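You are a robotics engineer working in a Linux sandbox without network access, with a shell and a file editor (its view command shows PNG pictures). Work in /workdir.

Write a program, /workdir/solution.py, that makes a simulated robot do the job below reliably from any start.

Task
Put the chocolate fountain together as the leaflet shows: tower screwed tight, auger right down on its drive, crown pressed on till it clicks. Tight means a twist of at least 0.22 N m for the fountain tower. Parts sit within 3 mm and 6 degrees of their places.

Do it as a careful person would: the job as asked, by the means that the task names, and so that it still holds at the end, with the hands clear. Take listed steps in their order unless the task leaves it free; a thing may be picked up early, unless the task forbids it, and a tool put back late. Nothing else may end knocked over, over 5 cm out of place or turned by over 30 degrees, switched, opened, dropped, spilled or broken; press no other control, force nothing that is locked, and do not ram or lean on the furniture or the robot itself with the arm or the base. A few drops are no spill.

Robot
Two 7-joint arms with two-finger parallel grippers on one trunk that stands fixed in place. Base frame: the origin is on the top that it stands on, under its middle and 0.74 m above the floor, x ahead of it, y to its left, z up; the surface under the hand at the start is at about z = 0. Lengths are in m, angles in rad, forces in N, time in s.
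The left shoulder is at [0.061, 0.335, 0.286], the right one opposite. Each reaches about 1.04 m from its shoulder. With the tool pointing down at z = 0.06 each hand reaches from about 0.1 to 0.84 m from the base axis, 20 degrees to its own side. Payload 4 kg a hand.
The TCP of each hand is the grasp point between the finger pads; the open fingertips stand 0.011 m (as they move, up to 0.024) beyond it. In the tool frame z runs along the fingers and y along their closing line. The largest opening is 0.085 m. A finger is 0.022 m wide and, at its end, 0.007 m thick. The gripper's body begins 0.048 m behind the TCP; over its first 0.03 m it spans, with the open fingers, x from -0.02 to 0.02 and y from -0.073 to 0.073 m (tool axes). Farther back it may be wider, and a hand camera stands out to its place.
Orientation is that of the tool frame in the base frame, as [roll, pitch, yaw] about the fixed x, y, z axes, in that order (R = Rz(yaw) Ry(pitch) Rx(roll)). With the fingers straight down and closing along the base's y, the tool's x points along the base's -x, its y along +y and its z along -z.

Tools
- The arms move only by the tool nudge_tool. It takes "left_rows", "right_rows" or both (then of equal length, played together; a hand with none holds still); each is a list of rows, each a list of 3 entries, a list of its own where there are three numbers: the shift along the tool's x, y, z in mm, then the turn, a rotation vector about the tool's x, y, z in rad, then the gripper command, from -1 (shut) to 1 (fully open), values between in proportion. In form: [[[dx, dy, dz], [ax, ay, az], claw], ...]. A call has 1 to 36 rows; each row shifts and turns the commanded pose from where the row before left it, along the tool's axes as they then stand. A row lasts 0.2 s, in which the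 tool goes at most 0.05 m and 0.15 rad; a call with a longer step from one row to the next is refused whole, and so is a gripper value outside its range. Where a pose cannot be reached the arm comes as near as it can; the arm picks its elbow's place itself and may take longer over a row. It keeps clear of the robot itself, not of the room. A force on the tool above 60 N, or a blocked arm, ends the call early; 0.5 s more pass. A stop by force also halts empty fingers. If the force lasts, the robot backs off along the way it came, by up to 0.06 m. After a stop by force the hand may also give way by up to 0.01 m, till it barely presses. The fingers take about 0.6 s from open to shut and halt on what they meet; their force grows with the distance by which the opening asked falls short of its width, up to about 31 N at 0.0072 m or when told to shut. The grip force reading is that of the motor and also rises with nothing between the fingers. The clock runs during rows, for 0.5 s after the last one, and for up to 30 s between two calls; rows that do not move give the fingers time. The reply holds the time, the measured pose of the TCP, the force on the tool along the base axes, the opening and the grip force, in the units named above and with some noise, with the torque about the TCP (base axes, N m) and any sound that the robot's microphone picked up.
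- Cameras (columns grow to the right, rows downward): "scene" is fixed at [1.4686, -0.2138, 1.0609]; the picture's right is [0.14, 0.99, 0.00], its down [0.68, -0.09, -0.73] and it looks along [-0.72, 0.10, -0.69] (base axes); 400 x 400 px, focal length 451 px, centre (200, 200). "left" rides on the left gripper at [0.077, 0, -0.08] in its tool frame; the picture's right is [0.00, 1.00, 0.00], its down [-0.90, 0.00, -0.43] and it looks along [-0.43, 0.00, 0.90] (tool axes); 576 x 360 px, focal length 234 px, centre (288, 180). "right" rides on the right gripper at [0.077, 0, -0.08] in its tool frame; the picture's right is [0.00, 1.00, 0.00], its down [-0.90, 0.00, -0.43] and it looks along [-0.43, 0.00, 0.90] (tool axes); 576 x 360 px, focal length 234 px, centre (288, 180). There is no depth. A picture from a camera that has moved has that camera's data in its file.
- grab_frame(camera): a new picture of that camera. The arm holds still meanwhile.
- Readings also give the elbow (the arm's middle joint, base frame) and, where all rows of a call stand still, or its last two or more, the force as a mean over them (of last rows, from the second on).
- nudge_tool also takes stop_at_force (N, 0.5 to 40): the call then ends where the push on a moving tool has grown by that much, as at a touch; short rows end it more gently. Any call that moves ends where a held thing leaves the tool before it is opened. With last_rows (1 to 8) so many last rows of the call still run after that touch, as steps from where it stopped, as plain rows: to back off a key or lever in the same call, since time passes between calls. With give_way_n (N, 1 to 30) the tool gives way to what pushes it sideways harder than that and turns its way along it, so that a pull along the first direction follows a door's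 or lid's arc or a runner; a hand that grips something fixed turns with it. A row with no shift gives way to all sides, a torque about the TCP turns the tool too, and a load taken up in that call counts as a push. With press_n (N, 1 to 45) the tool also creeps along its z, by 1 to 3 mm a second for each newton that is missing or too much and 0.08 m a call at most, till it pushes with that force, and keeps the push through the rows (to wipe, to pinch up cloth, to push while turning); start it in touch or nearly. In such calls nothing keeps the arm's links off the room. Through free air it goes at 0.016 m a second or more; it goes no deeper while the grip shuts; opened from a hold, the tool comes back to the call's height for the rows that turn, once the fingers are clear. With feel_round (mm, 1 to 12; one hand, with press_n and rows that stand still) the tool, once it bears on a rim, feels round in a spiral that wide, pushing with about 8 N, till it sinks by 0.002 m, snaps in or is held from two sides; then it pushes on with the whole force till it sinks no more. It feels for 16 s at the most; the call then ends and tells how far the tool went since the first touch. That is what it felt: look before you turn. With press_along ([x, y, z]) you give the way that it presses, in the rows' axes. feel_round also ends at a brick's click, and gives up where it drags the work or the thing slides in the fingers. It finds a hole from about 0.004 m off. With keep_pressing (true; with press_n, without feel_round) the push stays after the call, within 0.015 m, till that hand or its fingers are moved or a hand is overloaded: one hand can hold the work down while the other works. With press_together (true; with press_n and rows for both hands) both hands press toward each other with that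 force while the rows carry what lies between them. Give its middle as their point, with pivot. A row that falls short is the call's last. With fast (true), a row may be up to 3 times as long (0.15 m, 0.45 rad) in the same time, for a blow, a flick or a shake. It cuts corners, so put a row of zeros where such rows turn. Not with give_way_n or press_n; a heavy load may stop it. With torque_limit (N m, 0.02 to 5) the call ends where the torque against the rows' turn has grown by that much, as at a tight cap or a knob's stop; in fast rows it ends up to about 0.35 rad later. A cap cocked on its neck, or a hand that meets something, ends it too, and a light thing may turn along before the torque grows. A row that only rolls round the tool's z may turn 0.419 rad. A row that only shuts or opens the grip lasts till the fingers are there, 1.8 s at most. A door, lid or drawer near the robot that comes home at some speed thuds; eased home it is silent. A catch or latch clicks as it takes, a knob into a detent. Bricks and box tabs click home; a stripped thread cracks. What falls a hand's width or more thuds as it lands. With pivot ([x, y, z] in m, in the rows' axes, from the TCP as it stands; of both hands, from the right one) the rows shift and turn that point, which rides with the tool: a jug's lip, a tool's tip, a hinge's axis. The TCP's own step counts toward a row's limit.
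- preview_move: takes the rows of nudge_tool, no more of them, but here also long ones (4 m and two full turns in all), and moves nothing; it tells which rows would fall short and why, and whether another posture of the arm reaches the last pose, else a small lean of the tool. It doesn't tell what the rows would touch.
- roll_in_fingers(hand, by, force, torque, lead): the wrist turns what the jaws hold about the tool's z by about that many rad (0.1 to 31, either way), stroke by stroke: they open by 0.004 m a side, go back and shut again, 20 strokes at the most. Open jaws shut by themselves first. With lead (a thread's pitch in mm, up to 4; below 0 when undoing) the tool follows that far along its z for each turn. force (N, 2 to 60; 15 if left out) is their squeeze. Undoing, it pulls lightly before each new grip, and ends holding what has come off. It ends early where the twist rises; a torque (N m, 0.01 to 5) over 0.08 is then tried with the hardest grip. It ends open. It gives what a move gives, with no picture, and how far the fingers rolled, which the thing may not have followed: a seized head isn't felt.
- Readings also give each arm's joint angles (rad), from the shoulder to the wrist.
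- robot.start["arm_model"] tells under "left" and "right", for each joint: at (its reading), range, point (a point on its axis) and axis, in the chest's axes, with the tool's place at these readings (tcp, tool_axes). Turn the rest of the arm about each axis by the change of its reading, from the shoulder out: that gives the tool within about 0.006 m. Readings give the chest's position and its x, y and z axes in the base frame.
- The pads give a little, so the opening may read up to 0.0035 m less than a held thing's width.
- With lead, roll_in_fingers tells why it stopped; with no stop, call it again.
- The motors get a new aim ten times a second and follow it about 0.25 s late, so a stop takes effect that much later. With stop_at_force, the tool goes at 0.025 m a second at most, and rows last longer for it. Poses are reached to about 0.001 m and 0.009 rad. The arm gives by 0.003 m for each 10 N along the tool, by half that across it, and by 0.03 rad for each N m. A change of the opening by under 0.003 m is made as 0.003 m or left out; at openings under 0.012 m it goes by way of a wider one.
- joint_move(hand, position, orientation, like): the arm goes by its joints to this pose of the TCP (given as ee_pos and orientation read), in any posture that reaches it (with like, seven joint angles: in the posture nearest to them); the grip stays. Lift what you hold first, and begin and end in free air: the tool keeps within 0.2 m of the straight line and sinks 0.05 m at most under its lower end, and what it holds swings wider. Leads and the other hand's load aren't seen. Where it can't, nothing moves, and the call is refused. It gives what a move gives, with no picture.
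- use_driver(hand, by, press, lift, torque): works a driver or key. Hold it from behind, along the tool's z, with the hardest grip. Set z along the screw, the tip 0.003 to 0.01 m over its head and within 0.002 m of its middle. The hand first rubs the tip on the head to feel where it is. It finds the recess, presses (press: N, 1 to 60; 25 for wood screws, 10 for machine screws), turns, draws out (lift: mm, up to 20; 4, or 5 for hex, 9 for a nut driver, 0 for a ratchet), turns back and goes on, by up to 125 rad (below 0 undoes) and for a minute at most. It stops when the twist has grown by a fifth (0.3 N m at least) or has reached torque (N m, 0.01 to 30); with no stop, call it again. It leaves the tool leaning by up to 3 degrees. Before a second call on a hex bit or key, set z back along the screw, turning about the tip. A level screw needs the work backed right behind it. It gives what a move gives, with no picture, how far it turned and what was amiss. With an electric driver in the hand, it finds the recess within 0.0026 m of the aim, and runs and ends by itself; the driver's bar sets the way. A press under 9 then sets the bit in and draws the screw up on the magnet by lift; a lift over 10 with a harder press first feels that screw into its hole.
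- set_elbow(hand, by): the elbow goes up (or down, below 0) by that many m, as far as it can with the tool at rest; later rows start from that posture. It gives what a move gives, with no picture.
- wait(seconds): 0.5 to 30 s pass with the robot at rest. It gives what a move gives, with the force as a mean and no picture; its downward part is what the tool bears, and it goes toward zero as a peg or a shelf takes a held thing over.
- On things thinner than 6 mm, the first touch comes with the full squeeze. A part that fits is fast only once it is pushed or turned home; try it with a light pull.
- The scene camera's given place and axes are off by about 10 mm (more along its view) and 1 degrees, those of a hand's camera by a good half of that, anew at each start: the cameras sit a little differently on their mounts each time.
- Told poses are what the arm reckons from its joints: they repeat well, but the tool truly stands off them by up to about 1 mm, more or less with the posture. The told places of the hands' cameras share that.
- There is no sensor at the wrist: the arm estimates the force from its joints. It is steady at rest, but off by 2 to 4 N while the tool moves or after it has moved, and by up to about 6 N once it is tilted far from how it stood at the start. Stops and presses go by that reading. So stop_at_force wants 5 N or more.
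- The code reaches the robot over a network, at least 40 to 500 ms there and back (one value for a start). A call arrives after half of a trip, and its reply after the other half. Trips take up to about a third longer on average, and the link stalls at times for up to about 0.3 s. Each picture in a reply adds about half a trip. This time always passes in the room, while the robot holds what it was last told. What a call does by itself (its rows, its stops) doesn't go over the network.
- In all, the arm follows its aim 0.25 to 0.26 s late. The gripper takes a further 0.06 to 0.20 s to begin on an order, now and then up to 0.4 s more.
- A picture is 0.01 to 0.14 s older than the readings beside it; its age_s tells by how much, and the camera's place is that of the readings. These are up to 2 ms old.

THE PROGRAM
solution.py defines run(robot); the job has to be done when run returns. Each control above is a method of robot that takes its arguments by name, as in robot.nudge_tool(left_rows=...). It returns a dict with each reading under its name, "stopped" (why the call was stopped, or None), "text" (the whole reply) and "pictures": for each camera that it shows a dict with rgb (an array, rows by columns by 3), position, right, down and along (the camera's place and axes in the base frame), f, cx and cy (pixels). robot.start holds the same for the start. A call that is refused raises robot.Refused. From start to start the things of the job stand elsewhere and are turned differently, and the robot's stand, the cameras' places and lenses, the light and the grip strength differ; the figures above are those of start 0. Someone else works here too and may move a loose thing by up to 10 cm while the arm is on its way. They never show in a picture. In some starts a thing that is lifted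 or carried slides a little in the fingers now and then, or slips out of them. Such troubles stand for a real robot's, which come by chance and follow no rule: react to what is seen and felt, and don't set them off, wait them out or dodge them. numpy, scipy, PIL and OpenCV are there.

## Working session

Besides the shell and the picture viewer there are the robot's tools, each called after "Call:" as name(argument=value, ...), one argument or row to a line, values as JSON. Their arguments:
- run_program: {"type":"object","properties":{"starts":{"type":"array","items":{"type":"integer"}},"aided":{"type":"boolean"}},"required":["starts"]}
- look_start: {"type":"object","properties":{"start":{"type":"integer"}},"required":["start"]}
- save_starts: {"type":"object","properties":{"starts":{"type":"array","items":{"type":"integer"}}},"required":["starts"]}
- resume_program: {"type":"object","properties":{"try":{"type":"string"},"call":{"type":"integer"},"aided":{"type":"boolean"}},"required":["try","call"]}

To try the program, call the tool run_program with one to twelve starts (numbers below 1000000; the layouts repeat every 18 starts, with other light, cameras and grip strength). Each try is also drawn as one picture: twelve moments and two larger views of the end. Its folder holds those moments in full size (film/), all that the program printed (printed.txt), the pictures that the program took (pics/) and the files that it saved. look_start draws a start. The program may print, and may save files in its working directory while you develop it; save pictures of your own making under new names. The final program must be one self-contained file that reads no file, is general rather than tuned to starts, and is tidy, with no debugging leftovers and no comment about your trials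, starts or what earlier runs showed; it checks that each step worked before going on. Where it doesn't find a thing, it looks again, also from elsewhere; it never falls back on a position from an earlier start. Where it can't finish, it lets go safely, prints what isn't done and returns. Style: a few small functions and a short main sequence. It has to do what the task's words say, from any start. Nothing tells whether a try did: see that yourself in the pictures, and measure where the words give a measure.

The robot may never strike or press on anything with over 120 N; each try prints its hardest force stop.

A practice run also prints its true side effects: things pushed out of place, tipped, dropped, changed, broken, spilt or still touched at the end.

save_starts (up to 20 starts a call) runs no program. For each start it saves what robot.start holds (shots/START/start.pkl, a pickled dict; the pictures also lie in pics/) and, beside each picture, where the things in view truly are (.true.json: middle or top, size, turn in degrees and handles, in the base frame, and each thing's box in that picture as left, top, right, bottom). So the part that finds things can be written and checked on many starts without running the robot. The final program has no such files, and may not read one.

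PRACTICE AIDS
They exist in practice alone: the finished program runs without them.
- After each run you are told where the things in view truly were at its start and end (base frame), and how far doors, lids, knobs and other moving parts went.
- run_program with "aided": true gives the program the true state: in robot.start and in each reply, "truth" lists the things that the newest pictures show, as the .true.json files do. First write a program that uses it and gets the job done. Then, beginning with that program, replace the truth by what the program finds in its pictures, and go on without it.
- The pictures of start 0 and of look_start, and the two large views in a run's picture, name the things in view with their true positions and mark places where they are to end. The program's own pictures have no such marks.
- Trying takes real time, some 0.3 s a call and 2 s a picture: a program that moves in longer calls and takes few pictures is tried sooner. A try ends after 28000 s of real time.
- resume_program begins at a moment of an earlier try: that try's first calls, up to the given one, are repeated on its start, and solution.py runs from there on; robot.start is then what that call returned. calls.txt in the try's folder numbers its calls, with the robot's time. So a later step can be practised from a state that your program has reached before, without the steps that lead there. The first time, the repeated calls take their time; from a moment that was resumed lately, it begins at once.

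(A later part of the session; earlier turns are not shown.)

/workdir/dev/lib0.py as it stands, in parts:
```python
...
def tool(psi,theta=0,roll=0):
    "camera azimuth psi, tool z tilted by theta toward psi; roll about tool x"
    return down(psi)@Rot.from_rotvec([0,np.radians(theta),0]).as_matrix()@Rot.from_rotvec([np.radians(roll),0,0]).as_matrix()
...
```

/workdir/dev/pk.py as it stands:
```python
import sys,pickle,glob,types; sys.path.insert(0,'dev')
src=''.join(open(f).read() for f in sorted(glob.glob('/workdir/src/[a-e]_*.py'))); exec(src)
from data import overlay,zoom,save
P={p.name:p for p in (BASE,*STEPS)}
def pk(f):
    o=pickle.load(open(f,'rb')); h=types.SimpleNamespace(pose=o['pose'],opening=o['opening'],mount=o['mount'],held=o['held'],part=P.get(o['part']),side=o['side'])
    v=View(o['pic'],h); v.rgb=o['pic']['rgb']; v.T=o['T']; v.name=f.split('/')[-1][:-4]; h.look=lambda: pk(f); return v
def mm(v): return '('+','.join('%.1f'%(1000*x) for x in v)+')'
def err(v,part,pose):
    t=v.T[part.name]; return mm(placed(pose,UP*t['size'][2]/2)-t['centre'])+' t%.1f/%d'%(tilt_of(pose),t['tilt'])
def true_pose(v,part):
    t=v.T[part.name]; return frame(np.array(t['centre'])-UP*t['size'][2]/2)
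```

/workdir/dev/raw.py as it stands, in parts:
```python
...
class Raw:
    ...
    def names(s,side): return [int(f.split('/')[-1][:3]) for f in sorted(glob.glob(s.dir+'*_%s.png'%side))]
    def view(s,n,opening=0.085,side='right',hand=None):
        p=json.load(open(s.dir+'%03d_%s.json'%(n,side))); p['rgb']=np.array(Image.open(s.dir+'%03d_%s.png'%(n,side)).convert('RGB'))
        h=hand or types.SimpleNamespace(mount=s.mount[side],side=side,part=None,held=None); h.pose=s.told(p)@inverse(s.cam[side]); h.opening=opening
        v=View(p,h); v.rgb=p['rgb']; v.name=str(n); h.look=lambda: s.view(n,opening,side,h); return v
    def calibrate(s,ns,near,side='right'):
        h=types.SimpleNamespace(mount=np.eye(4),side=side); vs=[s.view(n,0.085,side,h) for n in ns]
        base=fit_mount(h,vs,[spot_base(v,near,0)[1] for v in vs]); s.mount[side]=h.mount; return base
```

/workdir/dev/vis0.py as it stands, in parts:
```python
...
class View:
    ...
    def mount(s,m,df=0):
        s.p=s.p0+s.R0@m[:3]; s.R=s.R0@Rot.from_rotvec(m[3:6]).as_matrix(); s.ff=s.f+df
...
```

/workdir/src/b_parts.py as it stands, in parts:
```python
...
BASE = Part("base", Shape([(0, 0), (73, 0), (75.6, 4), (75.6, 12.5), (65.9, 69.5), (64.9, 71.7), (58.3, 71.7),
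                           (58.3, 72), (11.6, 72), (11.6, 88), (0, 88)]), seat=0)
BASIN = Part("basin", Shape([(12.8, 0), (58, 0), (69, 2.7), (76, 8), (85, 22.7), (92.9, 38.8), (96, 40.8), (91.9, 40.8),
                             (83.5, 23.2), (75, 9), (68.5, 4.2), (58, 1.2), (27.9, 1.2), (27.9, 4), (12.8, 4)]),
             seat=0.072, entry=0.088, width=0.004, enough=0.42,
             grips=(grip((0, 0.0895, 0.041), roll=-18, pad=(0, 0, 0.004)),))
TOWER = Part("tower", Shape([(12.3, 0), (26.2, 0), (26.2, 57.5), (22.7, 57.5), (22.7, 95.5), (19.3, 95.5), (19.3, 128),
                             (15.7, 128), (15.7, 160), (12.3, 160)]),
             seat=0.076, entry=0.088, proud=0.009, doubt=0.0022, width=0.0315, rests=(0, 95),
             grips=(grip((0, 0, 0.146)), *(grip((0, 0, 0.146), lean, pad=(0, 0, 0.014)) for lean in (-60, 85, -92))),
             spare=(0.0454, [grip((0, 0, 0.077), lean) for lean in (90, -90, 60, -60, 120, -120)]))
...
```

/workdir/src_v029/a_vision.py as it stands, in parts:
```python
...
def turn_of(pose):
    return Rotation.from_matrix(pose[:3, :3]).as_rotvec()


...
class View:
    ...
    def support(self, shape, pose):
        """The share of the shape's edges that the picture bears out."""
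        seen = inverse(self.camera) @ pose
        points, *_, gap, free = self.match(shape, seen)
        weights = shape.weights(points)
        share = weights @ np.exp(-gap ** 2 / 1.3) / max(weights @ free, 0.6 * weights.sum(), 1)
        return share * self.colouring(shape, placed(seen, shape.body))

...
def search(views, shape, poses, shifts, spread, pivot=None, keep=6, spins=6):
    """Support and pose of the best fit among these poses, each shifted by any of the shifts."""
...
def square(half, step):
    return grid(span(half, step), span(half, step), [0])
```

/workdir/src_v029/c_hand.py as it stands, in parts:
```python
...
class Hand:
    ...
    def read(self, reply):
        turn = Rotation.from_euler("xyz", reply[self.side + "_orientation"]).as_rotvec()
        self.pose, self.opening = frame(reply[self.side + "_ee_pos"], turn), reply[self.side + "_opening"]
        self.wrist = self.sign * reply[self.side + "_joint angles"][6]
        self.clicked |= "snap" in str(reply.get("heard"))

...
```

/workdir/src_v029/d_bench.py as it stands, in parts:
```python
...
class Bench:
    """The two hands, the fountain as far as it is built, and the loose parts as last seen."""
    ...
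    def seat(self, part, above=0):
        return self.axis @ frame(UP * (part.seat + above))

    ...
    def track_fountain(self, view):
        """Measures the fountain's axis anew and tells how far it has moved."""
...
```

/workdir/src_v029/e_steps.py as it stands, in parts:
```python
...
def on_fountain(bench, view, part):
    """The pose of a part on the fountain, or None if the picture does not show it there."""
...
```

Call:
run_program(
  starts=[3018,3019,3020,3021,3022,3023,3024,3025,3026,3027,3028,3029],
)

```text
start 3018: the program ran to its end; ended at 474 s after 283 calls; force stops 0; side effects: none; picture: runs/029_start3018/film.png
truly, at the start (base frame, m): chocolate fountain base middle [0.478, -0.029, 0.051], turned -145.0 degrees; fountain basin middle [0.644, -0.245, 0.029], turned 130.0 degrees; fountain auger middle [0.117, 0.117, 0.093], turned 135.0 degrees; large fountain tier middle [0.358, 0.11, 0.027], turned 127.0 degrees; medium fountain tier middle [0.23, 0.273, 0.022], turned 130.0 degrees; small fountain tier middle [0.237, -0.025, 0.023], turned 48.0 degrees; fountain tower middle [0.18, 0.06, 0.088], turned 135.0 degrees; fountain crown middle [0.206, 0.125, 0.023], turned 135.0 degrees; fountain parts board middle [0.251, 0.103, 0.011], turned 135.0 degrees
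truly, at the end (base frame, m): chocolate fountain base middle [0.477, -0.029, 0.051], turned -147.0 degrees; fountain basin middle [0.478, -0.028, 0.093], turned 150.0 degrees; fountain auger middle [0.117, 0.117, 0.093], turned 135.0 degrees; large fountain tier middle [0.358, 0.11, 0.027], turned 127.0 degrees; medium fountain tier middle [0.23, 0.273, 0.022], turned 130.0 degrees; small fountain tier middle [0.237, -0.025, 0.023], turned 48.0 degrees; fountain tower middle [0.477, -0.029, 0.156], turned 113.0 degrees; fountain crown middle [0.206, 0.125, 0.023], turned 135.0 degrees; fountain leaflet middle [0.469, -0.441, 0.133], turned 132.0 degrees
Stopped: the tower could not be put in its place. Not done: tower, auger, large tier, medium tier, small tier, crown

start 3019: the program ran to its end; ended at 539 s after 279 calls; force stops 0; side effects: none; picture: runs/029_start3019/film.png
truly, at the start (base frame, m): chocolate fountain base middle [0.427, -0.099, 0.051], turned 136.0 degrees; fountain basin middle [0.664, -0.348, 0.029], turned 53.0 degrees; fountain auger middle [0.081, 0.081, 0.093], turned 135.0 degrees; large fountain tier middle [0.344, 0.068, 0.027], turned 152.0 degrees; medium fountain tier middle [0.258, 0.214, 0.023], turned -61.0 degrees; small fountain tier middle [0.234, -0.037, 0.023], turned 159.0 degrees; fountain tower middle [0.145, 0.025, 0.088], turned 135.0 degrees; fountain crown middle [0.17, 0.09, 0.023], turned 135.0 degrees; basin board middle [0.609, -0.327, 0.004], turned 132.0 degrees; fountain parts board middle [0.216, 0.067, 0.011], turned 135.0 degrees; fountain leaflet middle [0.421, -0.544, 0.133], turned 140.0 degrees
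truly, at the end (base frame, m): chocolate fountain base middle [0.427, -0.099, 0.051], turned 135.0 degrees; fountain basin middle [0.427, -0.099, 0.093], turned 48.0 degrees; fountain auger middle [0.427, -0.099, 0.175], turned 120.0 degrees; large fountain tier middle [0.427, -0.099, 0.131], turned 157.0 degrees; medium fountain tier middle [0.427, -0.099, 0.17], turned -46.0 degrees; small fountain tier middle [0.427, -0.099, 0.205], turned 170.0 degrees; fountain tower middle [0.427, -0.099, 0.156], turned 99.0 degrees; fountain crown middle [0.427, -0.099, 0.241], turned 120.0 degrees; fountain leaflet middle [0.421, -0.544, 0.133], turned 140.0 degrees
The fountain is put together.

start 3020: the program ran to its end; ended at 711 s after 302 calls; force stops 0; side effects: none; picture: runs/029_start3020/film.png
truly, at the start (base frame, m): chocolate fountain base middle [0.375, -0.093, 0.051], turned 158.0 degrees; fountain basin middle [0.617, -0.298, 0.029], turned 55.0 degrees; fountain auger middle [0.046, 0.117, 0.093], turned 135.0 degrees; large fountain tier middle [0.265, 0.091, 0.027], turned 135.0 degrees; medium fountain tier middle [0.173, 0.241, 0.025], turned 47.0 degrees; small fountain tier middle [0.187, -0.011, 0.023], turned 135.0 degrees; fountain tower middle [0.11, 0.06, 0.088], turned 135.0 degrees; fountain crown middle [0.135, 0.125, 0.023], turned 135.0 degrees; fountain parts board middle [0.18, 0.103, 0.011], turned 135.0 degrees
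truly, at the end (base frame, m): chocolate fountain base middle [0.375, -0.092, 0.051], turned 158.0 degrees; fountain basin middle [0.375, -0.091, 0.093], turned 61.0 degrees; fountain auger middle [0.375, -0.092, 0.175], turned 125.0 degrees; large fountain tier middle [0.376, -0.093, 0.131], turned 166.0 degrees; medium fountain tier middle [0.375, -0.092, 0.17], turned 82.0 degrees; small fountain tier middle [0.375, -0.092, 0.205], turned 153.0 degrees; fountain tower middle [0.375, -0.092, 0.156], turned 141.0 degrees; fountain crown middle [0.375, -0.092, 0.241], turned 134.0 degrees; fountain leaflet middle [0.389, -0.501, 0.133], turned 148.0 degrees
the fingers missed the crown
The fountain is put together.

start 3021: the program ran to its end; ended at 911 s after 432 calls; force stops 0; side effects: none; picture: runs/029_start3021/film.png
truly, at the start (base frame, m): chocolate fountain base middle [0.487, -0.066, 0.051], turned 38.0 degrees; fountain basin middle [0.658, -0.305, 0.029], turned -69.0 degrees; fountain auger middle [0.117, 0.117, 0.093], turned 135.0 degrees; large fountain tier middle [0.398, 0.136, 0.026], turned 2.0 degrees; medium fountain tier middle [0.275, 0.284, 0.021], turned 9.0 degrees; small fountain tier middle [0.245, -0.016, 0.023], turned -85.0 degrees; fountain tower middle [0.18, 0.06, 0.088], turned 135.0 degrees; fountain crown middle [0.206, 0.125, 0.023], turned 135.0 degrees; basin board middle [0.646, -0.25, 0.004], turned 123.0 degrees; fountain leaflet middle [0.426, -0.434, 0.133], turned 138.0 degrees; fountain parts board middle [0.251, 0.103, 0.011], turned 135.0 degrees
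truly, at the end (base frame, m): chocolate fountain base middle [0.487, -0.067, 0.051], turned 37.0 degrees; fountain basin middle [0.487, -0.068, 0.093], turned -13.0 degrees; fountain auger middle [0.487, -0.067, 0.175], turned 130.0 degrees; large fountain tier middle [0.487, -0.067, 0.131], turned 1.0 degrees; medium fountain tier middle [0.488, -0.066, 0.17], turned -138.0 degrees; small fountain tier middle [0.487, -0.067, 0.205], turned -52.0 degrees; fountain tower middle [0.487, -0.067, 0.156], turned 105.0 degrees; fountain crown middle [0.487, -0.067, 0.241], turned 119.0 degrees; fountain leaflet middle [0.426, -0.434, 0.133], turned 138.0 degrees
the left hand did not arrive: stopped in row 6 (left hand): the held thing left the tool; the commanded pose is now the measured one
the large tier slipped out of the fingers
the medium tier slipped out of the fingers
The fountain is put together.

start 3022: the program ran to its end; ended at 782 s after 370 calls; force stops 0; side effects: none; picture: runs/029_start3022/film.png
truly, at the start (base frame, m): chocolate fountain base middle [0.494, -0.039, 0.051], turned 104.0 degrees; fountain basin middle [0.643, -0.299, 0.029], turned -47.0 degrees; fountain auger middle [0.123, 0.115, 0.093], turned 135.0 degrees; large fountain tier middle [0.384, 0.116, 0.027], turned -140.0 degrees; medium fountain tier middle [0.246, 0.27, 0.022], turned -12.0 degrees; small fountain tier middle [0.24, -0.027, 0.023], turned -163.0 degrees; fountain tower middle [0.187, 0.058, 0.088], turned 135.0 degrees; fountain crown middle [0.213, 0.123, 0.023], turned 135.0 degrees; fountain parts board middle [0.258, 0.1, 0.011], turned 135.0 degrees
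truly, at the end (base frame, m): chocolate fountain base middle [0.494, -0.039, 0.051], turned 104.0 degrees; fountain basin middle [0.493, -0.039, 0.093], turned -33.0 degrees; fountain auger middle [0.493, -0.039, 0.175], turned 121.0 degrees; large fountain tier middle [0.494, -0.038, 0.131], turned -118.0 degrees; medium fountain tier middle [0.494, -0.038, 0.17], turned 3.0 degrees; small fountain tier middle [0.494, -0.039, 0.205], turned -127.0 degrees; fountain tower middle [0.494, -0.039, 0.156], turned 117.0 degrees; fountain crown middle [0.494, -0.039, 0.241], turned 134.0 degrees; fountain leaflet middle [0.475, -0.499, 0.133], turned 136.0 degrees
the basin slipped out of the fingers
the tower slipped out of the fingers
the large tier slipped out of the fingers
The fountain is put together.

start 3023: the program ran to its end; ended at 666 s after 331 calls; force stops 0; side effects: none; picture: runs/029_start3023/film.png
truly, at the start (base frame, m): chocolate fountain base middle [0.488, -0.058, 0.051], turned 142.0 degrees; fountain basin middle [0.667, -0.327, 0.029], turned -48.0 degrees; fountain auger middle [0.114, 0.11, 0.093], turned 136.0 degrees; large fountain tier middle [0.377, 0.11, 0.027], turned 107.0 degrees; medium fountain tier middle [0.185, 0.265, 0.022], turned 56.0 degrees; small fountain tier middle [0.259, -0.014, 0.023], turned 136.0 degrees; fountain tower middle [0.179, 0.055, 0.088], turned 136.0 degrees; fountain crown middle [0.203, 0.121, 0.023], turned 136.0 degrees; fountain parts board middle [0.249, 0.099, 0.011], turned 136.0 degrees
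truly, at the end (base frame, m): chocolate fountain base middle [0.488, -0.058, 0.051], turned 141.0 degrees; fountain basin middle [0.489, -0.057, 0.093], turned -35.0 degrees; large fountain tier middle [0.488, -0.058, 0.131], turned 126.0 degrees; medium fountain tier middle [0.487, -0.058, 0.17], turned 98.0 degrees; small fountain tier middle [0.488, -0.058, 0.205], turned 174.0 degrees; fountain crown middle [0.488, -0.058, 0.241], turned 136.0 degrees; fountain leaflet middle [0.439, -0.465, 0.133], turned 134.0 degrees
the medium tier slipped out of the fingers
the fingers missed the crown
The fountain is put together.

start 3024: the program ran to its end; ended at 553 s after 282 calls; force stops 0; side effects: none; picture: runs/029_start3024/film.png
truly, at the start (base frame, m): chocolate fountain base middle [0.433, -0.094, 0.051], turned 127.0 degrees; fountain basin middle [0.697, -0.305, 0.029], turned 166.0 degrees; fountain auger middle [0.11, 0.093, 0.093], turned 143.0 degrees; large fountain tier middle [0.363, 0.113, 0.027], turned 163.0 degrees; medium fountain tier middle [0.23, 0.248, 0.024], turned -90.0 degrees; small fountain tier middle [0.244, -0.025, 0.023], turned 71.0 degrees; fountain tower middle [0.181, 0.047, 0.088], turned 143.0 degrees; fountain crown middle [0.197, 0.115, 0.023], turned 143.0 degrees; fountain parts board middle [0.245, 0.099, 0.011], turned 143.0 degrees
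truly, at the end (base frame, m): chocolate fountain base middle [0.433, -0.094, 0.051], turned 127.0 degrees; fountain basin middle [0.433, -0.094, 0.093], turned 173.0 degrees; fountain auger middle [0.433, -0.094, 0.175], turned 136.0 degrees; large fountain tier middle [0.433, -0.094, 0.131], turned 178.0 degrees; medium fountain tier middle [0.433, -0.094, 0.17], turned -60.0 degrees; small fountain tier middle [0.433, -0.094, 0.205], turned 85.0 degrees; fountain tower middle [0.433, -0.094, 0.156], turned 149.0 degrees; fountain crown middle [0.433, -0.094, 0.241], turned 136.0 degrees; fountain leaflet middle [0.467, -0.501, 0.133], turned 142.0 degrees
The fountain is put together.

start 3025: the program ran to its end; ended at 717 s after 346 calls; force stops 0; side effects: none; picture: runs/029_start3025/film.png
truly, at the start (base frame, m): chocolate fountain base middle [0.502, -0.04, 0.051], turned -145.0 degrees; fountain basin middle [0.664, -0.313, 0.029], turned 33.0 degrees; fountain auger middle [0.117, 0.117, 0.093], turned 135.0 degrees; large fountain tier middle [0.336, 0.091, 0.027], turned 135.0 degrees; medium fountain tier middle [0.288, 0.265, 0.023], turned -102.0 degrees; small fountain tier middle [0.258, -0.011, 0.023], turned 135.0 degrees; fountain tower middle [0.18, 0.06, 0.088], turned 135.0 degrees; fountain crown middle [0.206, 0.125, 0.023], turned 135.0 degrees; basin board middle [0.632, -0.283, 0.004], turned 141.0 degrees; fountain parts board middle [0.251, 0.103, 0.011], turned 135.0 degrees; fountain leaflet middle [0.411, -0.458, 0.133], turned 127.0 degrees
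truly, at the end (base frame, m): chocolate fountain base middle [0.502, -0.04, 0.051], turned -146.0 degrees; fountain basin middle [0.503, -0.04, 0.093], turned 65.0 degrees; fountain auger middle [0.502, -0.04, 0.175], turned 129.0 degrees; large fountain tier middle [0.502, -0.039, 0.131], turned 159.0 degrees; medium fountain tier middle [0.503, -0.04, 0.17], turned -86.0 degrees; small fountain tier middle [0.502, -0.04, 0.205], turned 155.0 degrees; fountain tower middle [0.502, -0.04, 0.156], turned 104.0 degrees; fountain crown middle [0.502, -0.04, 0.241], turned 121.0 degrees; fountain leaflet middle [0.411, -0.458, 0.133], turned 127.0 degrees
the small tier slipped out of the fingers
the small tier slipped out of the fingers
The fountain is put together.

start 3026: the program ran to its end; ended at 580 s after 278 calls; force stops 0; side effects: none; picture: runs/029_start3026/film.png
truly, at the start (base frame, m): chocolate fountain base middle [0.389, -0.141, 0.051], turned -139.0 degrees; fountain basin middle [0.606, -0.329, 0.029], turned 141.0 degrees; fountain auger middle [0.081, 0.081, 0.093], turned 135.0 degrees; large fountain tier middle [0.325, 0.062, 0.027], turned -34.0 degrees; medium fountain tier middle [0.26, 0.232, 0.022], turned 17.0 degrees; small fountain tier middle [0.223, -0.046, 0.023], turned 135.0 degrees; fountain tower middle [0.145, 0.025, 0.088], turned 135.0 degrees; fountain crown middle [0.17, 0.09, 0.023], turned 135.0 degrees; fountain parts board middle [0.216, 0.067, 0.011], turned 135.0 degrees; basin board middle [0.606, -0.329, 0.004], turned 141.0 degrees
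truly, at the end (base frame, m): chocolate fountain base middle [0.389, -0.141, 0.051], turned -139.0 degrees; fountain basin middle [0.39, -0.14, 0.093], turned 134.0 degrees; fountain auger middle [0.389, -0.141, 0.175], turned 124.0 degrees; large fountain tier middle [0.389, -0.141, 0.131], turned -30.0 degrees; medium fountain tier middle [0.39, -0.141, 0.17], turned 28.0 degrees; small fountain tier middle [0.39, -0.141, 0.205], turned 152.0 degrees; fountain tower middle [0.389, -0.141, 0.156], turned 102.0 degrees; fountain crown middle [0.389, -0.141, 0.241], turned 118.0 degrees; fountain leaflet middle [0.394, -0.53, 0.133], turned 144.0 degrees
The fountain is put together.

start 3027: the program ran to its end; ended at 617 s after 293 calls; force stops 0; side effects: none; picture: runs/029_start3027/film.png
truly, at the start (base frame, m): chocolate fountain base middle [0.455, -0.093, 0.051], turned 112.0 degrees; fountain basin middle [0.702, -0.314, 0.029], turned -32.0 degrees; fountain auger middle [0.109, 0.097, 0.093], turned 142.0 degrees; large fountain tier middle [0.329, 0.097, 0.027], turned 142.0 degrees; medium fountain tier middle [0.227, 0.23, 0.025], turned 124.0 degrees; small fountain tier middle [0.264, -0.013, 0.023], turned 142.0 degrees; fountain tower middle [0.178, 0.048, 0.088], turned 142.0 degrees; fountain crown middle [0.196, 0.115, 0.023], turned 142.0 degrees; fountain leaflet middle [0.434, -0.435, 0.133], turned 135.0 degrees; fountain parts board middle [0.244, 0.098, 0.011], turned 142.0 degrees; basin board middle [0.656, -0.294, 0.004], turned 145.0 degrees
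truly, at the end (base frame, m): chocolate fountain base middle [0.455, -0.091, 0.051], turned 113.0 degrees; fountain basin middle [0.456, -0.091, 0.093], turned -25.0 degrees; fountain auger middle [0.455, -0.091, 0.175], turned 132.0 degrees; large fountain tier middle [0.455, -0.09, 0.131], turned 157.0 degrees; medium fountain tier middle [0.456, -0.091, 0.17], turned 151.0 degrees; small fountain tier middle [0.456, -0.092, 0.205], turned 176.0 degrees; fountain tower middle [0.455, -0.091, 0.156], turned 116.0 degrees; fountain crown middle [0.455, -0.091, 0.241], turned 134.0 degrees; fountain leaflet middle [0.434, -0.435, 0.133], turned 135.0 degrees
The fountain is put together.

start 3028: the program ran to its end; ended at 640 s after 292 calls; force stops 0; side effects: none; picture: runs/029_start3028/film.png
truly, at the start (base frame, m): chocolate fountain base middle [0.446, -0.087, 0.051], turned -161.0 degrees; fountain basin middle [0.697, -0.301, 0.029], turned 4.0 degrees; fountain auger middle [0.113, 0.108, 0.093], turned 135.0 degrees; large fountain tier middle [0.357, 0.094, 0.027], turned 43.0 degrees; medium fountain tier middle [0.277, 0.251, 0.024], turned -58.0 degrees; small fountain tier middle [0.254, -0.02, 0.023], turned 135.0 degrees; fountain tower middle [0.179, 0.031, 0.032], turned -168.0 degrees; fountain crown middle [0.203, 0.116, 0.023], turned 135.0 degrees; fountain parts board middle [0.248, 0.093, 0.011], turned 135.0 degrees; basin board middle [0.651, -0.264, 0.004], turned 149.0 degrees; fountain leaflet middle [0.408, -0.474, 0.133], turned 146.0 degrees
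truly, at the end (base frame, m): chocolate fountain base middle [0.446, -0.087, 0.051], turned -161.0 degrees; fountain basin middle [0.447, -0.086, 0.093], turned 1.0 degrees; fountain auger middle [0.446, -0.087, 0.175], turned 126.0 degrees; large fountain tier middle [0.446, -0.086, 0.131], turned 61.0 degrees; medium fountain tier middle [0.447, -0.087, 0.17], turned -42.0 degrees; small fountain tier middle [0.447, -0.087, 0.205], turned 164.0 degrees; fountain tower middle [0.446, -0.087, 0.156], turned 67.0 degrees; fountain crown middle [0.446, -0.087, 0.241], turned 133.0 degrees; fountain leaflet middle [0.408, -0.474, 0.133], turned 146.0 degrees
The fountain is put together.

start 3029: the program ran to its end; ended at 579 s after 283 calls; force stops 0; side effects: none; picture: runs/029_start3029/film.png
truly, at the start (base frame, m): chocolate fountain base middle [0.444, -0.088, 0.051], turned 143.0 degrees; fountain basin middle [0.67, -0.283, 0.029], turned -117.0 degrees; fountain auger middle [0.117, 0.117, 0.093], turned 135.0 degrees; large fountain tier middle [0.389, 0.132, 0.027], turned -175.0 degrees; medium fountain tier middle [0.236, 0.3, 0.021], turned -58.0 degrees; small fountain tier middle [0.258, -0.011, 0.023], turned 135.0 degrees; fountain tower middle [0.18, 0.06, 0.088], turned 135.0 degrees; fountain crown middle [0.206, 0.125, 0.023], turned 135.0 degrees; basin board middle [0.636, -0.272, 0.004], turned 145.0 degrees; fountain parts board middle [0.251, 0.103, 0.011], turned 135.0 degrees; fountain leaflet middle [0.446, -0.491, 0.133], turned 137.0 degrees
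truly, at the end (base frame, m): chocolate fountain base middle [0.444, -0.087, 0.051], turned 143.0 degrees; fountain basin middle [0.445, -0.088, 0.093], turned -118.0 degrees; fountain auger middle [0.444, -0.087, 0.175], turned 122.0 degrees; large fountain tier middle [0.444, -0.087, 0.131], turned -171.0 degrees; medium fountain tier middle [0.444, -0.087, 0.17], turned -43.0 degrees; small fountain tier middle [0.444, -0.087, 0.205], turned 153.0 degrees; fountain tower middle [0.444, -0.087, 0.156], turned 113.0 degrees; fountain crown middle [0.444, -0.087, 0.241], turned 135.0 degrees; fountain leaflet middle [0.446, -0.491, 0.133], turned 137.0 degrees
The fountain is put together.
```

```bash
cd /workdir; ls runs/029_start3018 runs/029_start3018/pics | head -80; cat dev/calls.sh; sh dev/calls.sh 029_start3018 150 330 200 | head -120
```

```text
runs/029_start3018:
calls.txt
film
film.png
pics
printed.txt
solution.py

runs/029_start3018/pics:
000_left.json
000_left.png
000_right.json
000_right.png
000_scene.json
000_scene.png
011_left.json
011_left.png
013_left.json
013_left.png
017_left.json
017_left.png
020_left.json
020_left.png
024_left.json
024_left.png
027_left.json
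027_left.png
031_left.json
031_left.png
034_left.json
034_left.png
042_right.json
042_right.png
044_right.json
044_right.png
048_right.json
048_right.png
051_right.json
051_right.png
055_right.json
055_right.png
058_right.json
058_right.png
061_right.json
061_right.png
065_right.json
065_right.png
073_left.json
073_left.png
075_left.json
075_left.png
090_right.json
090_right.png
092_right.json
092_right.png
100_right.json
100_right.png
107_right.json
107_right.png
109_right.json
109_right.png
116_right.json
116_right.png
122_right.json
122_right.png
129_right.json
129_right.png
131_right.json
131_right.png
138_right.json
138_right.png
142_right.json
142_right.png
197_right.json
197_right.png
202_right.json
202_right.png
218_right.json
218_right.png
222_right.json
#!/bin/sh
awk -v a=${2:-0} -v b=${3:-99999} '$1>=a && $1<=b' /workdir/runs/$1/log.txt | sed -e 's/ \[[0-9.]*s\]//' -e 's/(\(left\|right\) hand): the//' -e 's/; the comm.*//' -e 's/stopped in //' -e "s/'//g" -e 's/  */ /g' | cut -c1-${4:-210}awk: fatal: cannot open file `/workdir/runs/029_start3018/log.txt' for reading: No such file or directory
```

View /workdir/runs/029_start3018/film.png

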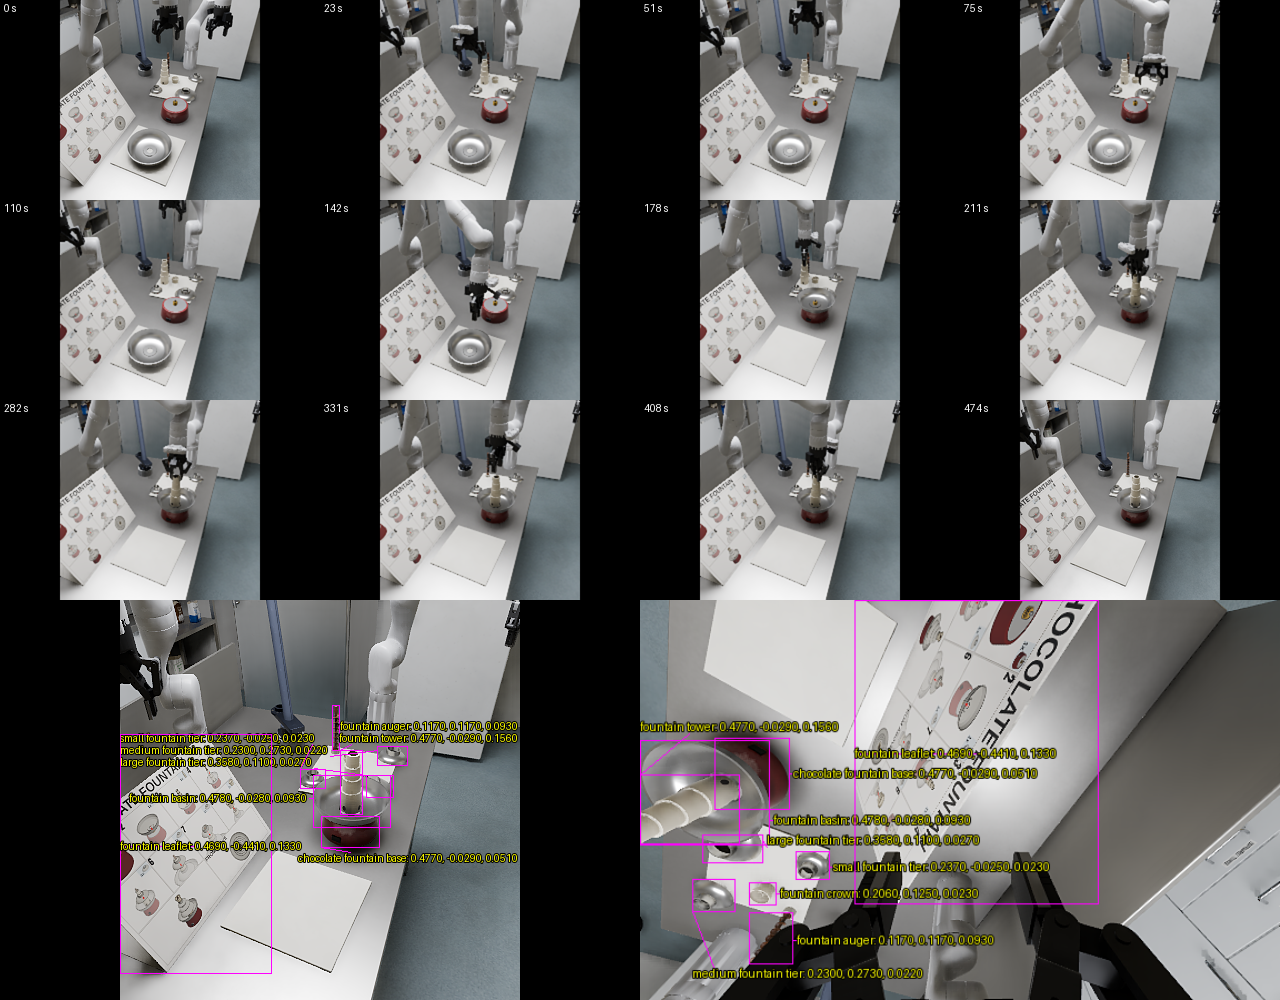

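View /workdir/runs/029_start3023/film.png

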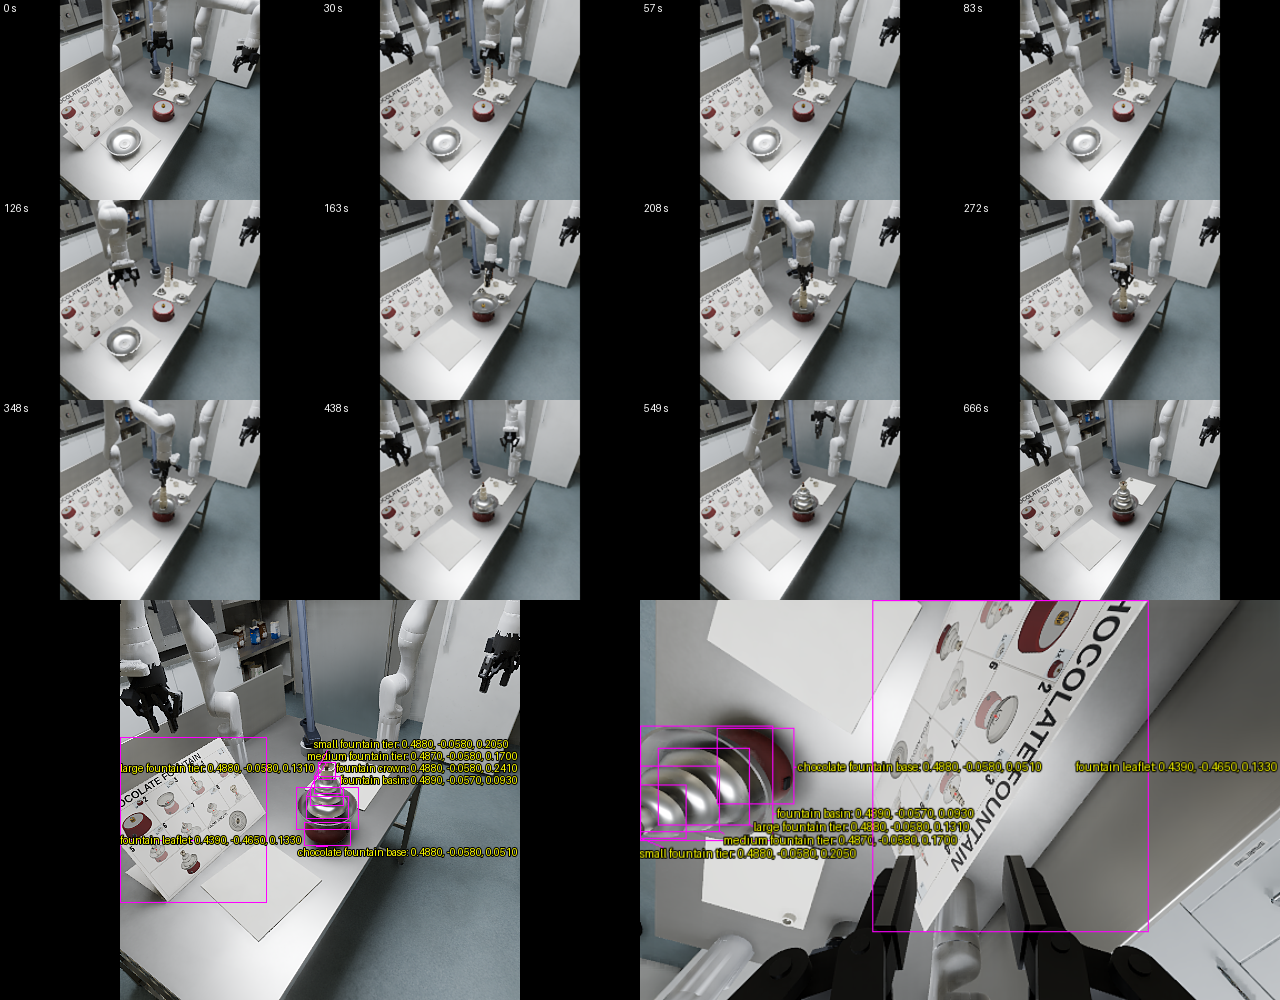

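```bash
cd /workdir; sed -n '140,290p' runs/029_start3018/calls.txt | cut -c1-150 | head -120; cat dev/raw.py
```

```text
140 254.4 s nudge_tool
141 264.2 s nudge_tool
142 265.8 s nudge_tool
143 269.5 s nudge_tool
144 270.4 s nudge_tool
145 271.6 s nudge_tool
146 281.8 s nudge_tool
147 283.4 s nudge_tool
148 286.5 s nudge_tool
149 287.6 s nudge_tool
150 288.8 s nudge_tool
151 296.9 s nudge_tool
152 298.5 s nudge_tool
153 301.6 s nudge_tool
154 302.4 s nudge_tool
155 304.0 s nudge_tool
156 313.1 s nudge_tool
157 314.2 s nudge_tool
158 316.5 s nudge_tool
159 318.4 s nudge_tool
160 319.2 s nudge_tool
161 320.9 s nudge_tool
162 324.8 s nudge_tool
163 325.9 s nudge_tool
164 327.4 s nudge_tool
165 328.4 s nudge_tool
166 329.1 s nudge_tool
167 329.2 s grab_frame
168 329.5 s preview_move
169 330.6 s nudge_tool
170 331.4 s nudge_tool
171 331.4 s grab_frame
172 335.2 s nudge_tool
173 337.9 s nudge_tool
174 339.1 s nudge_tool
175 340.0 s nudge_tool
176 341.1 s nudge_tool
177 343.4 s nudge_tool
178 345.4 s nudge_tool
179 346.2 s nudge_tool
180 347.8 s nudge_tool
181 348.8 s nudge_tool
182 349.8 s nudge_tool
183 350.9 s nudge_tool
184 352.0 s nudge_tool
185 353.1 s nudge_tool
186 353.2 s grab_frame
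187 353.5 s preview_move
188 354.6 s nudge_tool
189 355.4 s nudge_tool
190 355.4 s grab_frame
191 357.6 s nudge_tool
192 360.2 s nudge_tool
193 361.3 s nudge_tool
194 362.7 s nudge_tool
195 363.9 s nudge_tool
196 365.0 s nudge_tool
197 367.0 s nudge_tool
198 367.8 s nudge_tool
199 369.0 s nudge_tool
200 370.0 s nudge_tool
201 370.9 s nudge_tool
202 371.7 s nudge_tool
203 372.8 s nudge_tool
204 373.8 s nudge_tool
205 373.8 s grab_frame
206 374.1 s preview_move
207 375.4 s nudge_tool
208 376.2 s nudge_tool
209 376.2 s grab_frame
210 379.2 s nudge_tool
211 381.9 s nudge_tool
212 383.1 s nudge_tool
213 383.9 s nudge_tool
214 385.3 s nudge_tool
215 387.4 s nudge_tool
216 389.4 s nudge_tool
217 390.1 s nudge_tool
218 391.8 s nudge_tool
219 392.9 s nudge_tool
220 394.0 s nudge_tool
221 394.8 s nudge_tool
222 396.5 s nudge_tool
223 397.6 s nudge_tool
224 397.8 s grab_frame
225 398.1 s preview_move
226 399.2 s nudge_tool
227 400.0 s nudge_tool
228 400.0 s grab_frame
229 402.2 s nudge_tool
230 405.5 s nudge_tool
231 407.1 s nudge_tool
232 408.5 s nudge_tool
233 409.6 s nudge_tool
234 410.8 s nudge_tool
235 412.8 s nudge_tool
236 413.5 s nudge_tool
237 414.7 s nudge_tool
238 415.7 s nudge_tool
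239 416.8 s nudge_tool
240 418.0 s nudge_tool
241 418.9 s nudge_tool
242 419.9 s nudge_tool
243 419.9 s grab_frame
244 420.2 s preview_move
245 421.6 s nudge_tool
246 422.3 s nudge_tool
247 422.4 s grab_frame
248 425.3 s nudge_tool
249 428.3 s nudge_tool
250 429.9 s nudge_tool
251 430.8 s nudge_tool
252 431.9 s nudge_tool
253 434.1 s nudge_tool
254 436.1 s nudge_tool
255 436.8 s nudge_tool
256 438.5 s nudge_tool
257 439.5 s nudge_tool
258 440.7 s nudge_tool
259 441.6 s nudge_tool
# offline views from the pics/ folder of an untraced run; needs shots/START/start.pkl
exec(open('/workdir/dev/pk.py').read())
import json
from PIL import Image
class Raw:
    def __init__(s, run):
        s.dir='runs/%s/pics/'%run; st=pickle.load(open('shots/%s/start.pkl'%run.split('start')[1],'rb')); s.cam={}; s.mount={}
        for side in ('left','right'):
            tool=frame(st[side+'_ee_pos'],Rotation.from_euler('xyz',st[side+'_orientation']).as_rotvec()); s.cam[side]=inverse(tool)@s.told(st['pictures'][side]); s.mount[side]=np.eye(4)
    def told(s,p):
        c=frame(p['position']); c[:3,:3]=Rotation.from_matrix(np.column_stack([p['right'],p['down'],p['along']])).as_matrix(); return c
    def names(s,side): return [int(f.split('/')[-1][:3]) for f in sorted(glob.glob(s.dir+'*_%s.png'%side))]
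    def view(s,n,opening=0.085,side='right',hand=None):
        p=json.load(open(s.dir+'%03d_%s.json'%(n,side))); p['rgb']=np.array(Image.open(s.dir+'%03d_%s.png'%(n,side)).convert('RGB'))
        h=hand or types.SimpleNamespace(mount=s.mount[side],side=side,part=None,held=None); h.pose=s.told(p)@inverse(s.cam[side]); h.opening=opening
        v=View(p,h); v.rgb=p['rgb']; v.name=str(n); h.look=lambda: s.view(n,opening,side,h); return v
    def calibrate(s,ns,near,side='right'):
        h=types.SimpleNamespace(mount=np.eye(4),side=side); vs=[s.view(n,0.085,side,h) for n in ns]
        base=fit_mount(h,vs,[spot_base(v,near,0)[1] for v in vs]); s.mount[side]=h.mount; return base
```

Call:
save_starts(
  starts=[3018],
)

```text
shots/3018: start.pkl, pics/000_scene.true.json, pics/000_right.true.json, pics/000_left.true.json
```

```bash
cd /workdir; cat > /tmp/a.py <<'E'
exec(open('/workdir/dev/raw.py').read())
r=Raw('029_start3018'); ns=r.names('right'); print(ns)
base=r.calibrate(ns[3:9],[0.478,-0.029]); print(base[:3,3], r.mount['right'][:3,3], turn_of(r.mount['right']))
for n in ns[3:9]:
    v=r.view(n); print(n, np.round(v.tool[:3,3],3), round(v.support(BASE.shape,base),2))
b=Bench.__new__(Bench); b.axis=base; b.built=[BASE,BASIN]; b.loose={}; b.hints={}
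for n in ns:
    if n<138: continue
    v=r.view(n,0.058)
    try:
        p=on_fountain(b,v,TOWER)
    except Trouble as t: print(n,t); continue
    print(n,np.round(v.tool[:3,3],4),np.round(b.axis[:3,3],4), None if p is None else (np.round(p[:3,3],4), round(v.support(TOWER.shape,p),2)))
E
python /tmp/a.py
```

```text
[0, 42, 44, 48, 51, 55, 58, 61, 65, 90, 92, 100, 107, 109, 116, 122, 129, 131, 138, 142, 197, 202, 218, 222, 238, 242, 258, 262, 278, 282, 298, 302, 318]
[ 0.47692954 -0.0292353   0.        ] [ 0.00077046 -0.00714807 -0.01821009] [-0.00268727  0.00771479 -0.00318389]
48 [ 0.464 -0.036  0.21 ] 0.71
51 [0.415 0.015 0.209] 0.77
55 [0.514 0.025 0.21 ] 0.76
58 [0.404 0.064 0.36 ] 0.8
61 [ 0.514 -0.117  0.34 ] 0.81
65 [ 0.394 -0.055  0.219] 0.81
138 [ 0.4764 -0.0289  0.3095] [ 0.4773 -0.0292  0.    ] (array([ 0.4784, -0.0293,  0.0869]), np.float64(0.7))
142 [ 0.4767 -0.0309  0.2929] [ 0.4776 -0.0289  0.    ] (array([ 0.4786, -0.0291,  0.0878]), np.float64(0.65))
197 [ 0.4757 -0.0306  0.3186] [ 0.4773 -0.0287  0.    ] (array([ 0.4783, -0.0289,  0.0793]), np.float64(0.69))
202 [ 0.4765 -0.0299  0.2931] [ 0.4771 -0.0291  0.    ] (array([ 0.4782, -0.0292,  0.0788]), np.float64(0.64))
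218 [ 0.4774 -0.0295  0.3216] [ 0.477  -0.0295  0.    ] (array([ 0.4781, -0.0296,  0.0789]), np.float64(0.69))
222 [ 0.4765 -0.0307  0.2929] [ 0.4783 -0.0285  0.    ] (array([ 0.4768, -0.0299,  0.0759]), np.float64(0.66))
238 [ 0.4776 -0.03    0.3217] [ 0.4773 -0.0287  0.    ] (array([ 0.4771, -0.0297,  0.0761]), np.float64(0.75))
242 [ 0.4767 -0.0301  0.2932] [ 0.4774 -0.029   0.    ] (array([ 0.4772, -0.0301,  0.0763]), np.float64(0.67))
258 [ 0.4777 -0.0302  0.3203] [ 0.4773 -0.0287  0.    ] (array([ 0.4771, -0.0298,  0.0757]), np.float64(0.69))
262 [ 0.4762 -0.03    0.2928] [ 0.4773 -0.0287  0.    ] (array([ 0.4761, -0.0301,  0.0743]), np.float64(0.67))
278 [ 0.4774 -0.0291  0.3209] [ 0.4774 -0.0281  0.    ] (array([ 0.4784, -0.0283,  0.0795]), np.float64(0.71))
282 [ 0.4768 -0.0292  0.2932] [ 0.4774 -0.0288  0.    ] (array([ 0.4784, -0.0289,  0.0791]), np.float64(0.68))
298 [ 0.4779 -0.0302  0.3197] [ 0.4773 -0.0285  0.    ] (array([ 0.4785, -0.0287,  0.0794]), np.float64(0.69))
302 [ 0.4764 -0.0297  0.2934] [ 0.4772 -0.0283  0.    ] (array([ 0.4783, -0.0284,  0.079 ]), np.float64(0.63))
318 [ 0.4772 -0.0292  0.3211] [ 0.4771 -0.0279  0.    ] (array([ 0.4782, -0.028 ,  0.0792]), np.float64(0.71))
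```

```bash
cd /workdir; cat dev/pk.py; cat >> /tmp/a.py <<'E'
print()
b.axis=base
for n in (138,142,197,202,218,222,238,262,278,318):
    v=r.view(n,0.058); b.track_fountain(v); out=[]
    for dz in np.arange(-0.004,0.0131,0.002):
        s,p=search([v],TOWER.shape,[b.seat(TOWER,dz)],square(0.0015,0.0005),[0.0003,0.0003,0.003,1e-4,1e-4,1e-4])
        out.append('%.1f:%.2f'%((p[2,3]-TOWER.seat)*1000,s))
    print(n,' '.join(out))
E
python /tmp/a.py | tail -11
```

```text
import sys,pickle,glob,types; sys.path.insert(0,'dev')
src=''.join(open(f).read() for f in sorted(glob.glob('/workdir/src/[a-e]_*.py'))); exec(src)
from data import overlay,zoom,save
P={p.name:p for p in (BASE,*STEPS)}
def pk(f):
    o=pickle.load(open(f,'rb')); h=types.SimpleNamespace(pose=o['pose'],opening=o['opening'],mount=o['mount'],held=o['held'],part=P.get(o['part']),side=o['side'])
    v=View(o['pic'],h); v.rgb=o['pic']['rgb']; v.T=o['T']; v.name=f.split('/')[-1][:-4]; h.look=lambda: pk(f); return v
def mm(v): return '('+','.join('%.1f'%(1000*x) for x in v)+')'
def err(v,part,pose):
    t=v.T[part.name]; return mm(placed(pose,UP*t['size'][2]/2)-t['centre'])+' t%.1f/%d'%(tilt_of(pose),t['tilt'])
def true_pose(v,part):
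    t=v.T[part.name]; return frame(np.array(t['centre'])-UP*t['size'][2]/2)

138 0.6:0.51 0.9:0.52 1.1:0.52 6.4:0.67 7.1:0.68 7.7:0.69 8.7:0.72 10.0:0.72 10.9:0.70
142 -2.8:0.37 2.1:0.50 2.7:0.55 2.8:0.55 3.5:0.55 8.4:0.71 8.5:0.71 10.1:0.73 11.4:0.70
197 -2.1:0.67 -0.1:0.72 0.5:0.72 1.6:0.72 3.3:0.69 3.8:0.67 4.6:0.63 4.1:0.66 5.7:0.61
202 -0.8:0.68 -0.7:0.68 0.4:0.68 1.3:0.68 2.4:0.66 3.1:0.63 3.6:0.59 7.4:0.44 9.0:0.44
218 -1.6:0.70 -0.8:0.71 0.3:0.72 1.3:0.71 2.9:0.69 3.5:0.67 3.6:0.67 4.3:0.65 6.8:0.54
222 -0.4:0.66 0.1:0.67 -0.1:0.66 1.2:0.65 3.2:0.59 4.5:0.53 6.4:0.44 5.1:0.50 9.4:0.38
238 -2.0:0.72 -0.7:0.73 -0.0:0.75 1.1:0.75 2.1:0.74 4.4:0.66 4.0:0.68 5.2:0.63 7.7:0.56
262 -1.8:0.68 -0.8:0.68 -0.2:0.69 1.1:0.69 2.5:0.64 2.9:0.63 2.9:0.63 5.6:0.51 8.9:0.43
278 -1.1:0.70 -1.0:0.70 0.9:0.75 1.9:0.75 3.5:0.71 4.1:0.70 4.2:0.69 6.1:0.59 6.2:0.60
318 -2.1:0.70 -0.6:0.75 0.5:0.76 1.5:0.76 2.6:0.73 3.1:0.71 4.5:0.66 6.9:0.56 8.2:0.53
```

```bash
cd /workdir; ls runs | sed 's/_start.*//' | sort | uniq -c | tr '\n' ' '; ls runs/028_start1998 | head -30; cat dev/trace.py | head -60; nproc
```

```text
      1 002       1 003       1 004       1 005       1 006       1 007       1 008       1 009       1 010       6 011       2 012       2 013       1 014       6 015       4 016       4 017       1 018       6 019      12 020       1 021       1 022       2 023       6 024       1 025      12 026       7 028      12 029 calls.txt
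film
film.png
log.txt
p009.pkl
p009.png
p011.pkl
p011.png
p014.pkl
p014.png
p017.pkl
p017.png
p020.pkl
p020.png
p023.pkl
p023.png
p027.pkl
p027.png
p033.pkl
p033.png
p035.pkl
p035.png
p038.pkl
p038.png
p041.pkl
p041.png
p044.pkl
p044.png
p047.pkl
p047.png


# ======== dev tracer (not part of the final program)
import pickle as _pk, time as _tm, traceback as _tb
from PIL import Image as _Im
_LOG = open('log.txt', 'w', buffering=1); _S = {'T': {}, 'n': 0, 'clock': 0, 'pic': '-'}
def _l(*a): print('%4.0f' % _S['clock'], *a, file=_LOG)
def _mm(v): return '(' + ','.join('%.1f' % (1000 * x) for x in v) + ')'
def _ps(p): return 'None' if p is None else _mm(p[:3, 3]) + ' t%.1f' % tilt_of(p)
def _err(part, pose):
    t = _S['T'].get(part.name)
    if t is None or pose is None: return ''
    return ' ERR' + _mm(placed(pose, UP * t['size'][2] / 2) - t['centre']) + ' tt%d' % t['tilt']
class _Proxy:
    def __init__(s, r): s.r = r; s.start = r.start; s.Refused = r.Refused; s.see(r.start)
    def see(s, o):
        _S['clock'] = o.get('clock', _S['clock']); t = o.get('truth') or []
        if isinstance(t, dict): t = t.get('things', [])
        for x in t:
            n = x['name'].replace('fountain ', '').replace('chocolate ', ''); old = _S['T'].get(n); _S['T'][n] = x
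            if old and n != _S.get('held') and np.abs(np.array(old['centre']) - x['centre']).max() > 0.0025: _l('   MOVED', n, old['centre'], x['centre'], 't', x['tilt'])
    def __getattr__(s, name):
        def call(**k):
            try: o = getattr(s.r, name)(**k)
            except s.Refused as e: _l('REFUSED', name, str(e)[:200]); raise
            _S['n'] += 1; s.see(o)
            if name == 'nudge_tool':
                h = 'left' if 'left_rows' in k else 'right'; opt = {a: b for a, b in k.items() if 'rows' not in a and a != 'press_along'}
                rel = ''
                if _S.get('held') in _S['T']:
                    t = _S['T'][_S['held']]; rel = ' rel' + str(np.round(1000 * Rotation.from_euler('xyz', o[h + '_orientation']).inv().apply(np.array(t['centre']) - o[h + '_ee_pos'])).astype(int).tolist()) + ' t%d z%.0f' % (t['tilt'], 1000 * t['foot_top_z'][0])
                _l('  #%d' % _S['n'], h[0], len(k[h + '_rows']), _mm(o[h + '_ee_pos']), 'op%.1f' % (1000 * o[h + '_opening']), ('g%.0f' % o[h + '_finger_force']) if opt else '', 'q1=%.1f q7=%.1f' % (o[h + '_joint angles'][0], o[h + '_joint angles'][6]), 'el%.2f' % o[h + '_elbow'][2], ('F%s Tz%.2f' % (o[h + '_contact_force'], o[h + '_torque'][2])) if opt else '', opt or '', rel, ('STOP ' + o['stopped'][:120]) if o['stopped'] else '', o.get('heard', ''))
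            if name == 'preview_move' and 'every row is in reach' not in o['text']: _l('  #%d preview' % _S['n'], list(k)[0][0], o['text'][:150].replace('\n', ' '))
            if name == 'joint_move': _l('  #%d' % _S['n'], 'joint_move', k['hand'], o[k['hand'] + '_joint angles'], o['stopped'] or '')
            if name == 'grab_frame': _S['frame'] = o
            return o
        return call
def _wrap(owner, name, show):
    f = getattr(owner, name) if owner else globals()[name]
    def g(*a, **k):
        t = _tm.process_time()
        try: r = f(*a, **k)
        except Trouble as e: _l('TROUBLE in', name, e); raise
        m = show(r, *a)
        if m: _l(name, m, '[%.1fs]' % (_tm.process_time() - t))
        return r
    setattr(owner, name, g) if owner else globals().__setitem__(name, g)
def _look(v, hand):
    _S['pic'] = n = 'p%03d' % _S['n']; o = _S['frame']; _Im.fromarray(o['pictures'][hand.side]['rgb']).save(n + '.png')
    _pk.dump({'pic': dict(o['pictures'][hand.side]), 'T': dict(_S['T']), 'side': hand.side, 'pose': hand.pose, 'opening': hand.opening, 'mount': hand.mount, 'held': hand.held, 'part': hand.part and hand.part.name}, open(n + '.pkl', 'wb')); return n
_wrap(Hand, 'look', _look)
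def _fing(r, hand, o):
    if o > 0: _S['held'] = None
_wrap(Hand, 'fingers', _fing); _wrap(Hand, 'close_on', lambda r, h, p, w: _S.__setitem__('held', p.name))
_search = search
def search(*a, **k):
    r = _search(*a, **k); _S['sup'] = _S.get('sup', '')[-10:] + ' %.2f' % r[0]; return r
_wrap(None, 'scan', lambda r, v, p, t: clarity(v, p, r) > 0.17 and '%s %.2f %s%s' % (p.name, clarity(v, p, r), _ps(r), _err(p, r)))
_wrap(Bench, 'track_fountain', lambda r, b, v: 'moved %.1f %s%s%s' % (1000 * r, _mm(b.axis[:2, 3]), _err(BASE, b.axis), _S['sup']))
_wrap(None, 'study', lambda r, v, p, s: '%s %s%s %s' % (p.name, _ps(r), _err(p, r), ['%.2f' % clarity([x], p, r) for x in v]))
2
```

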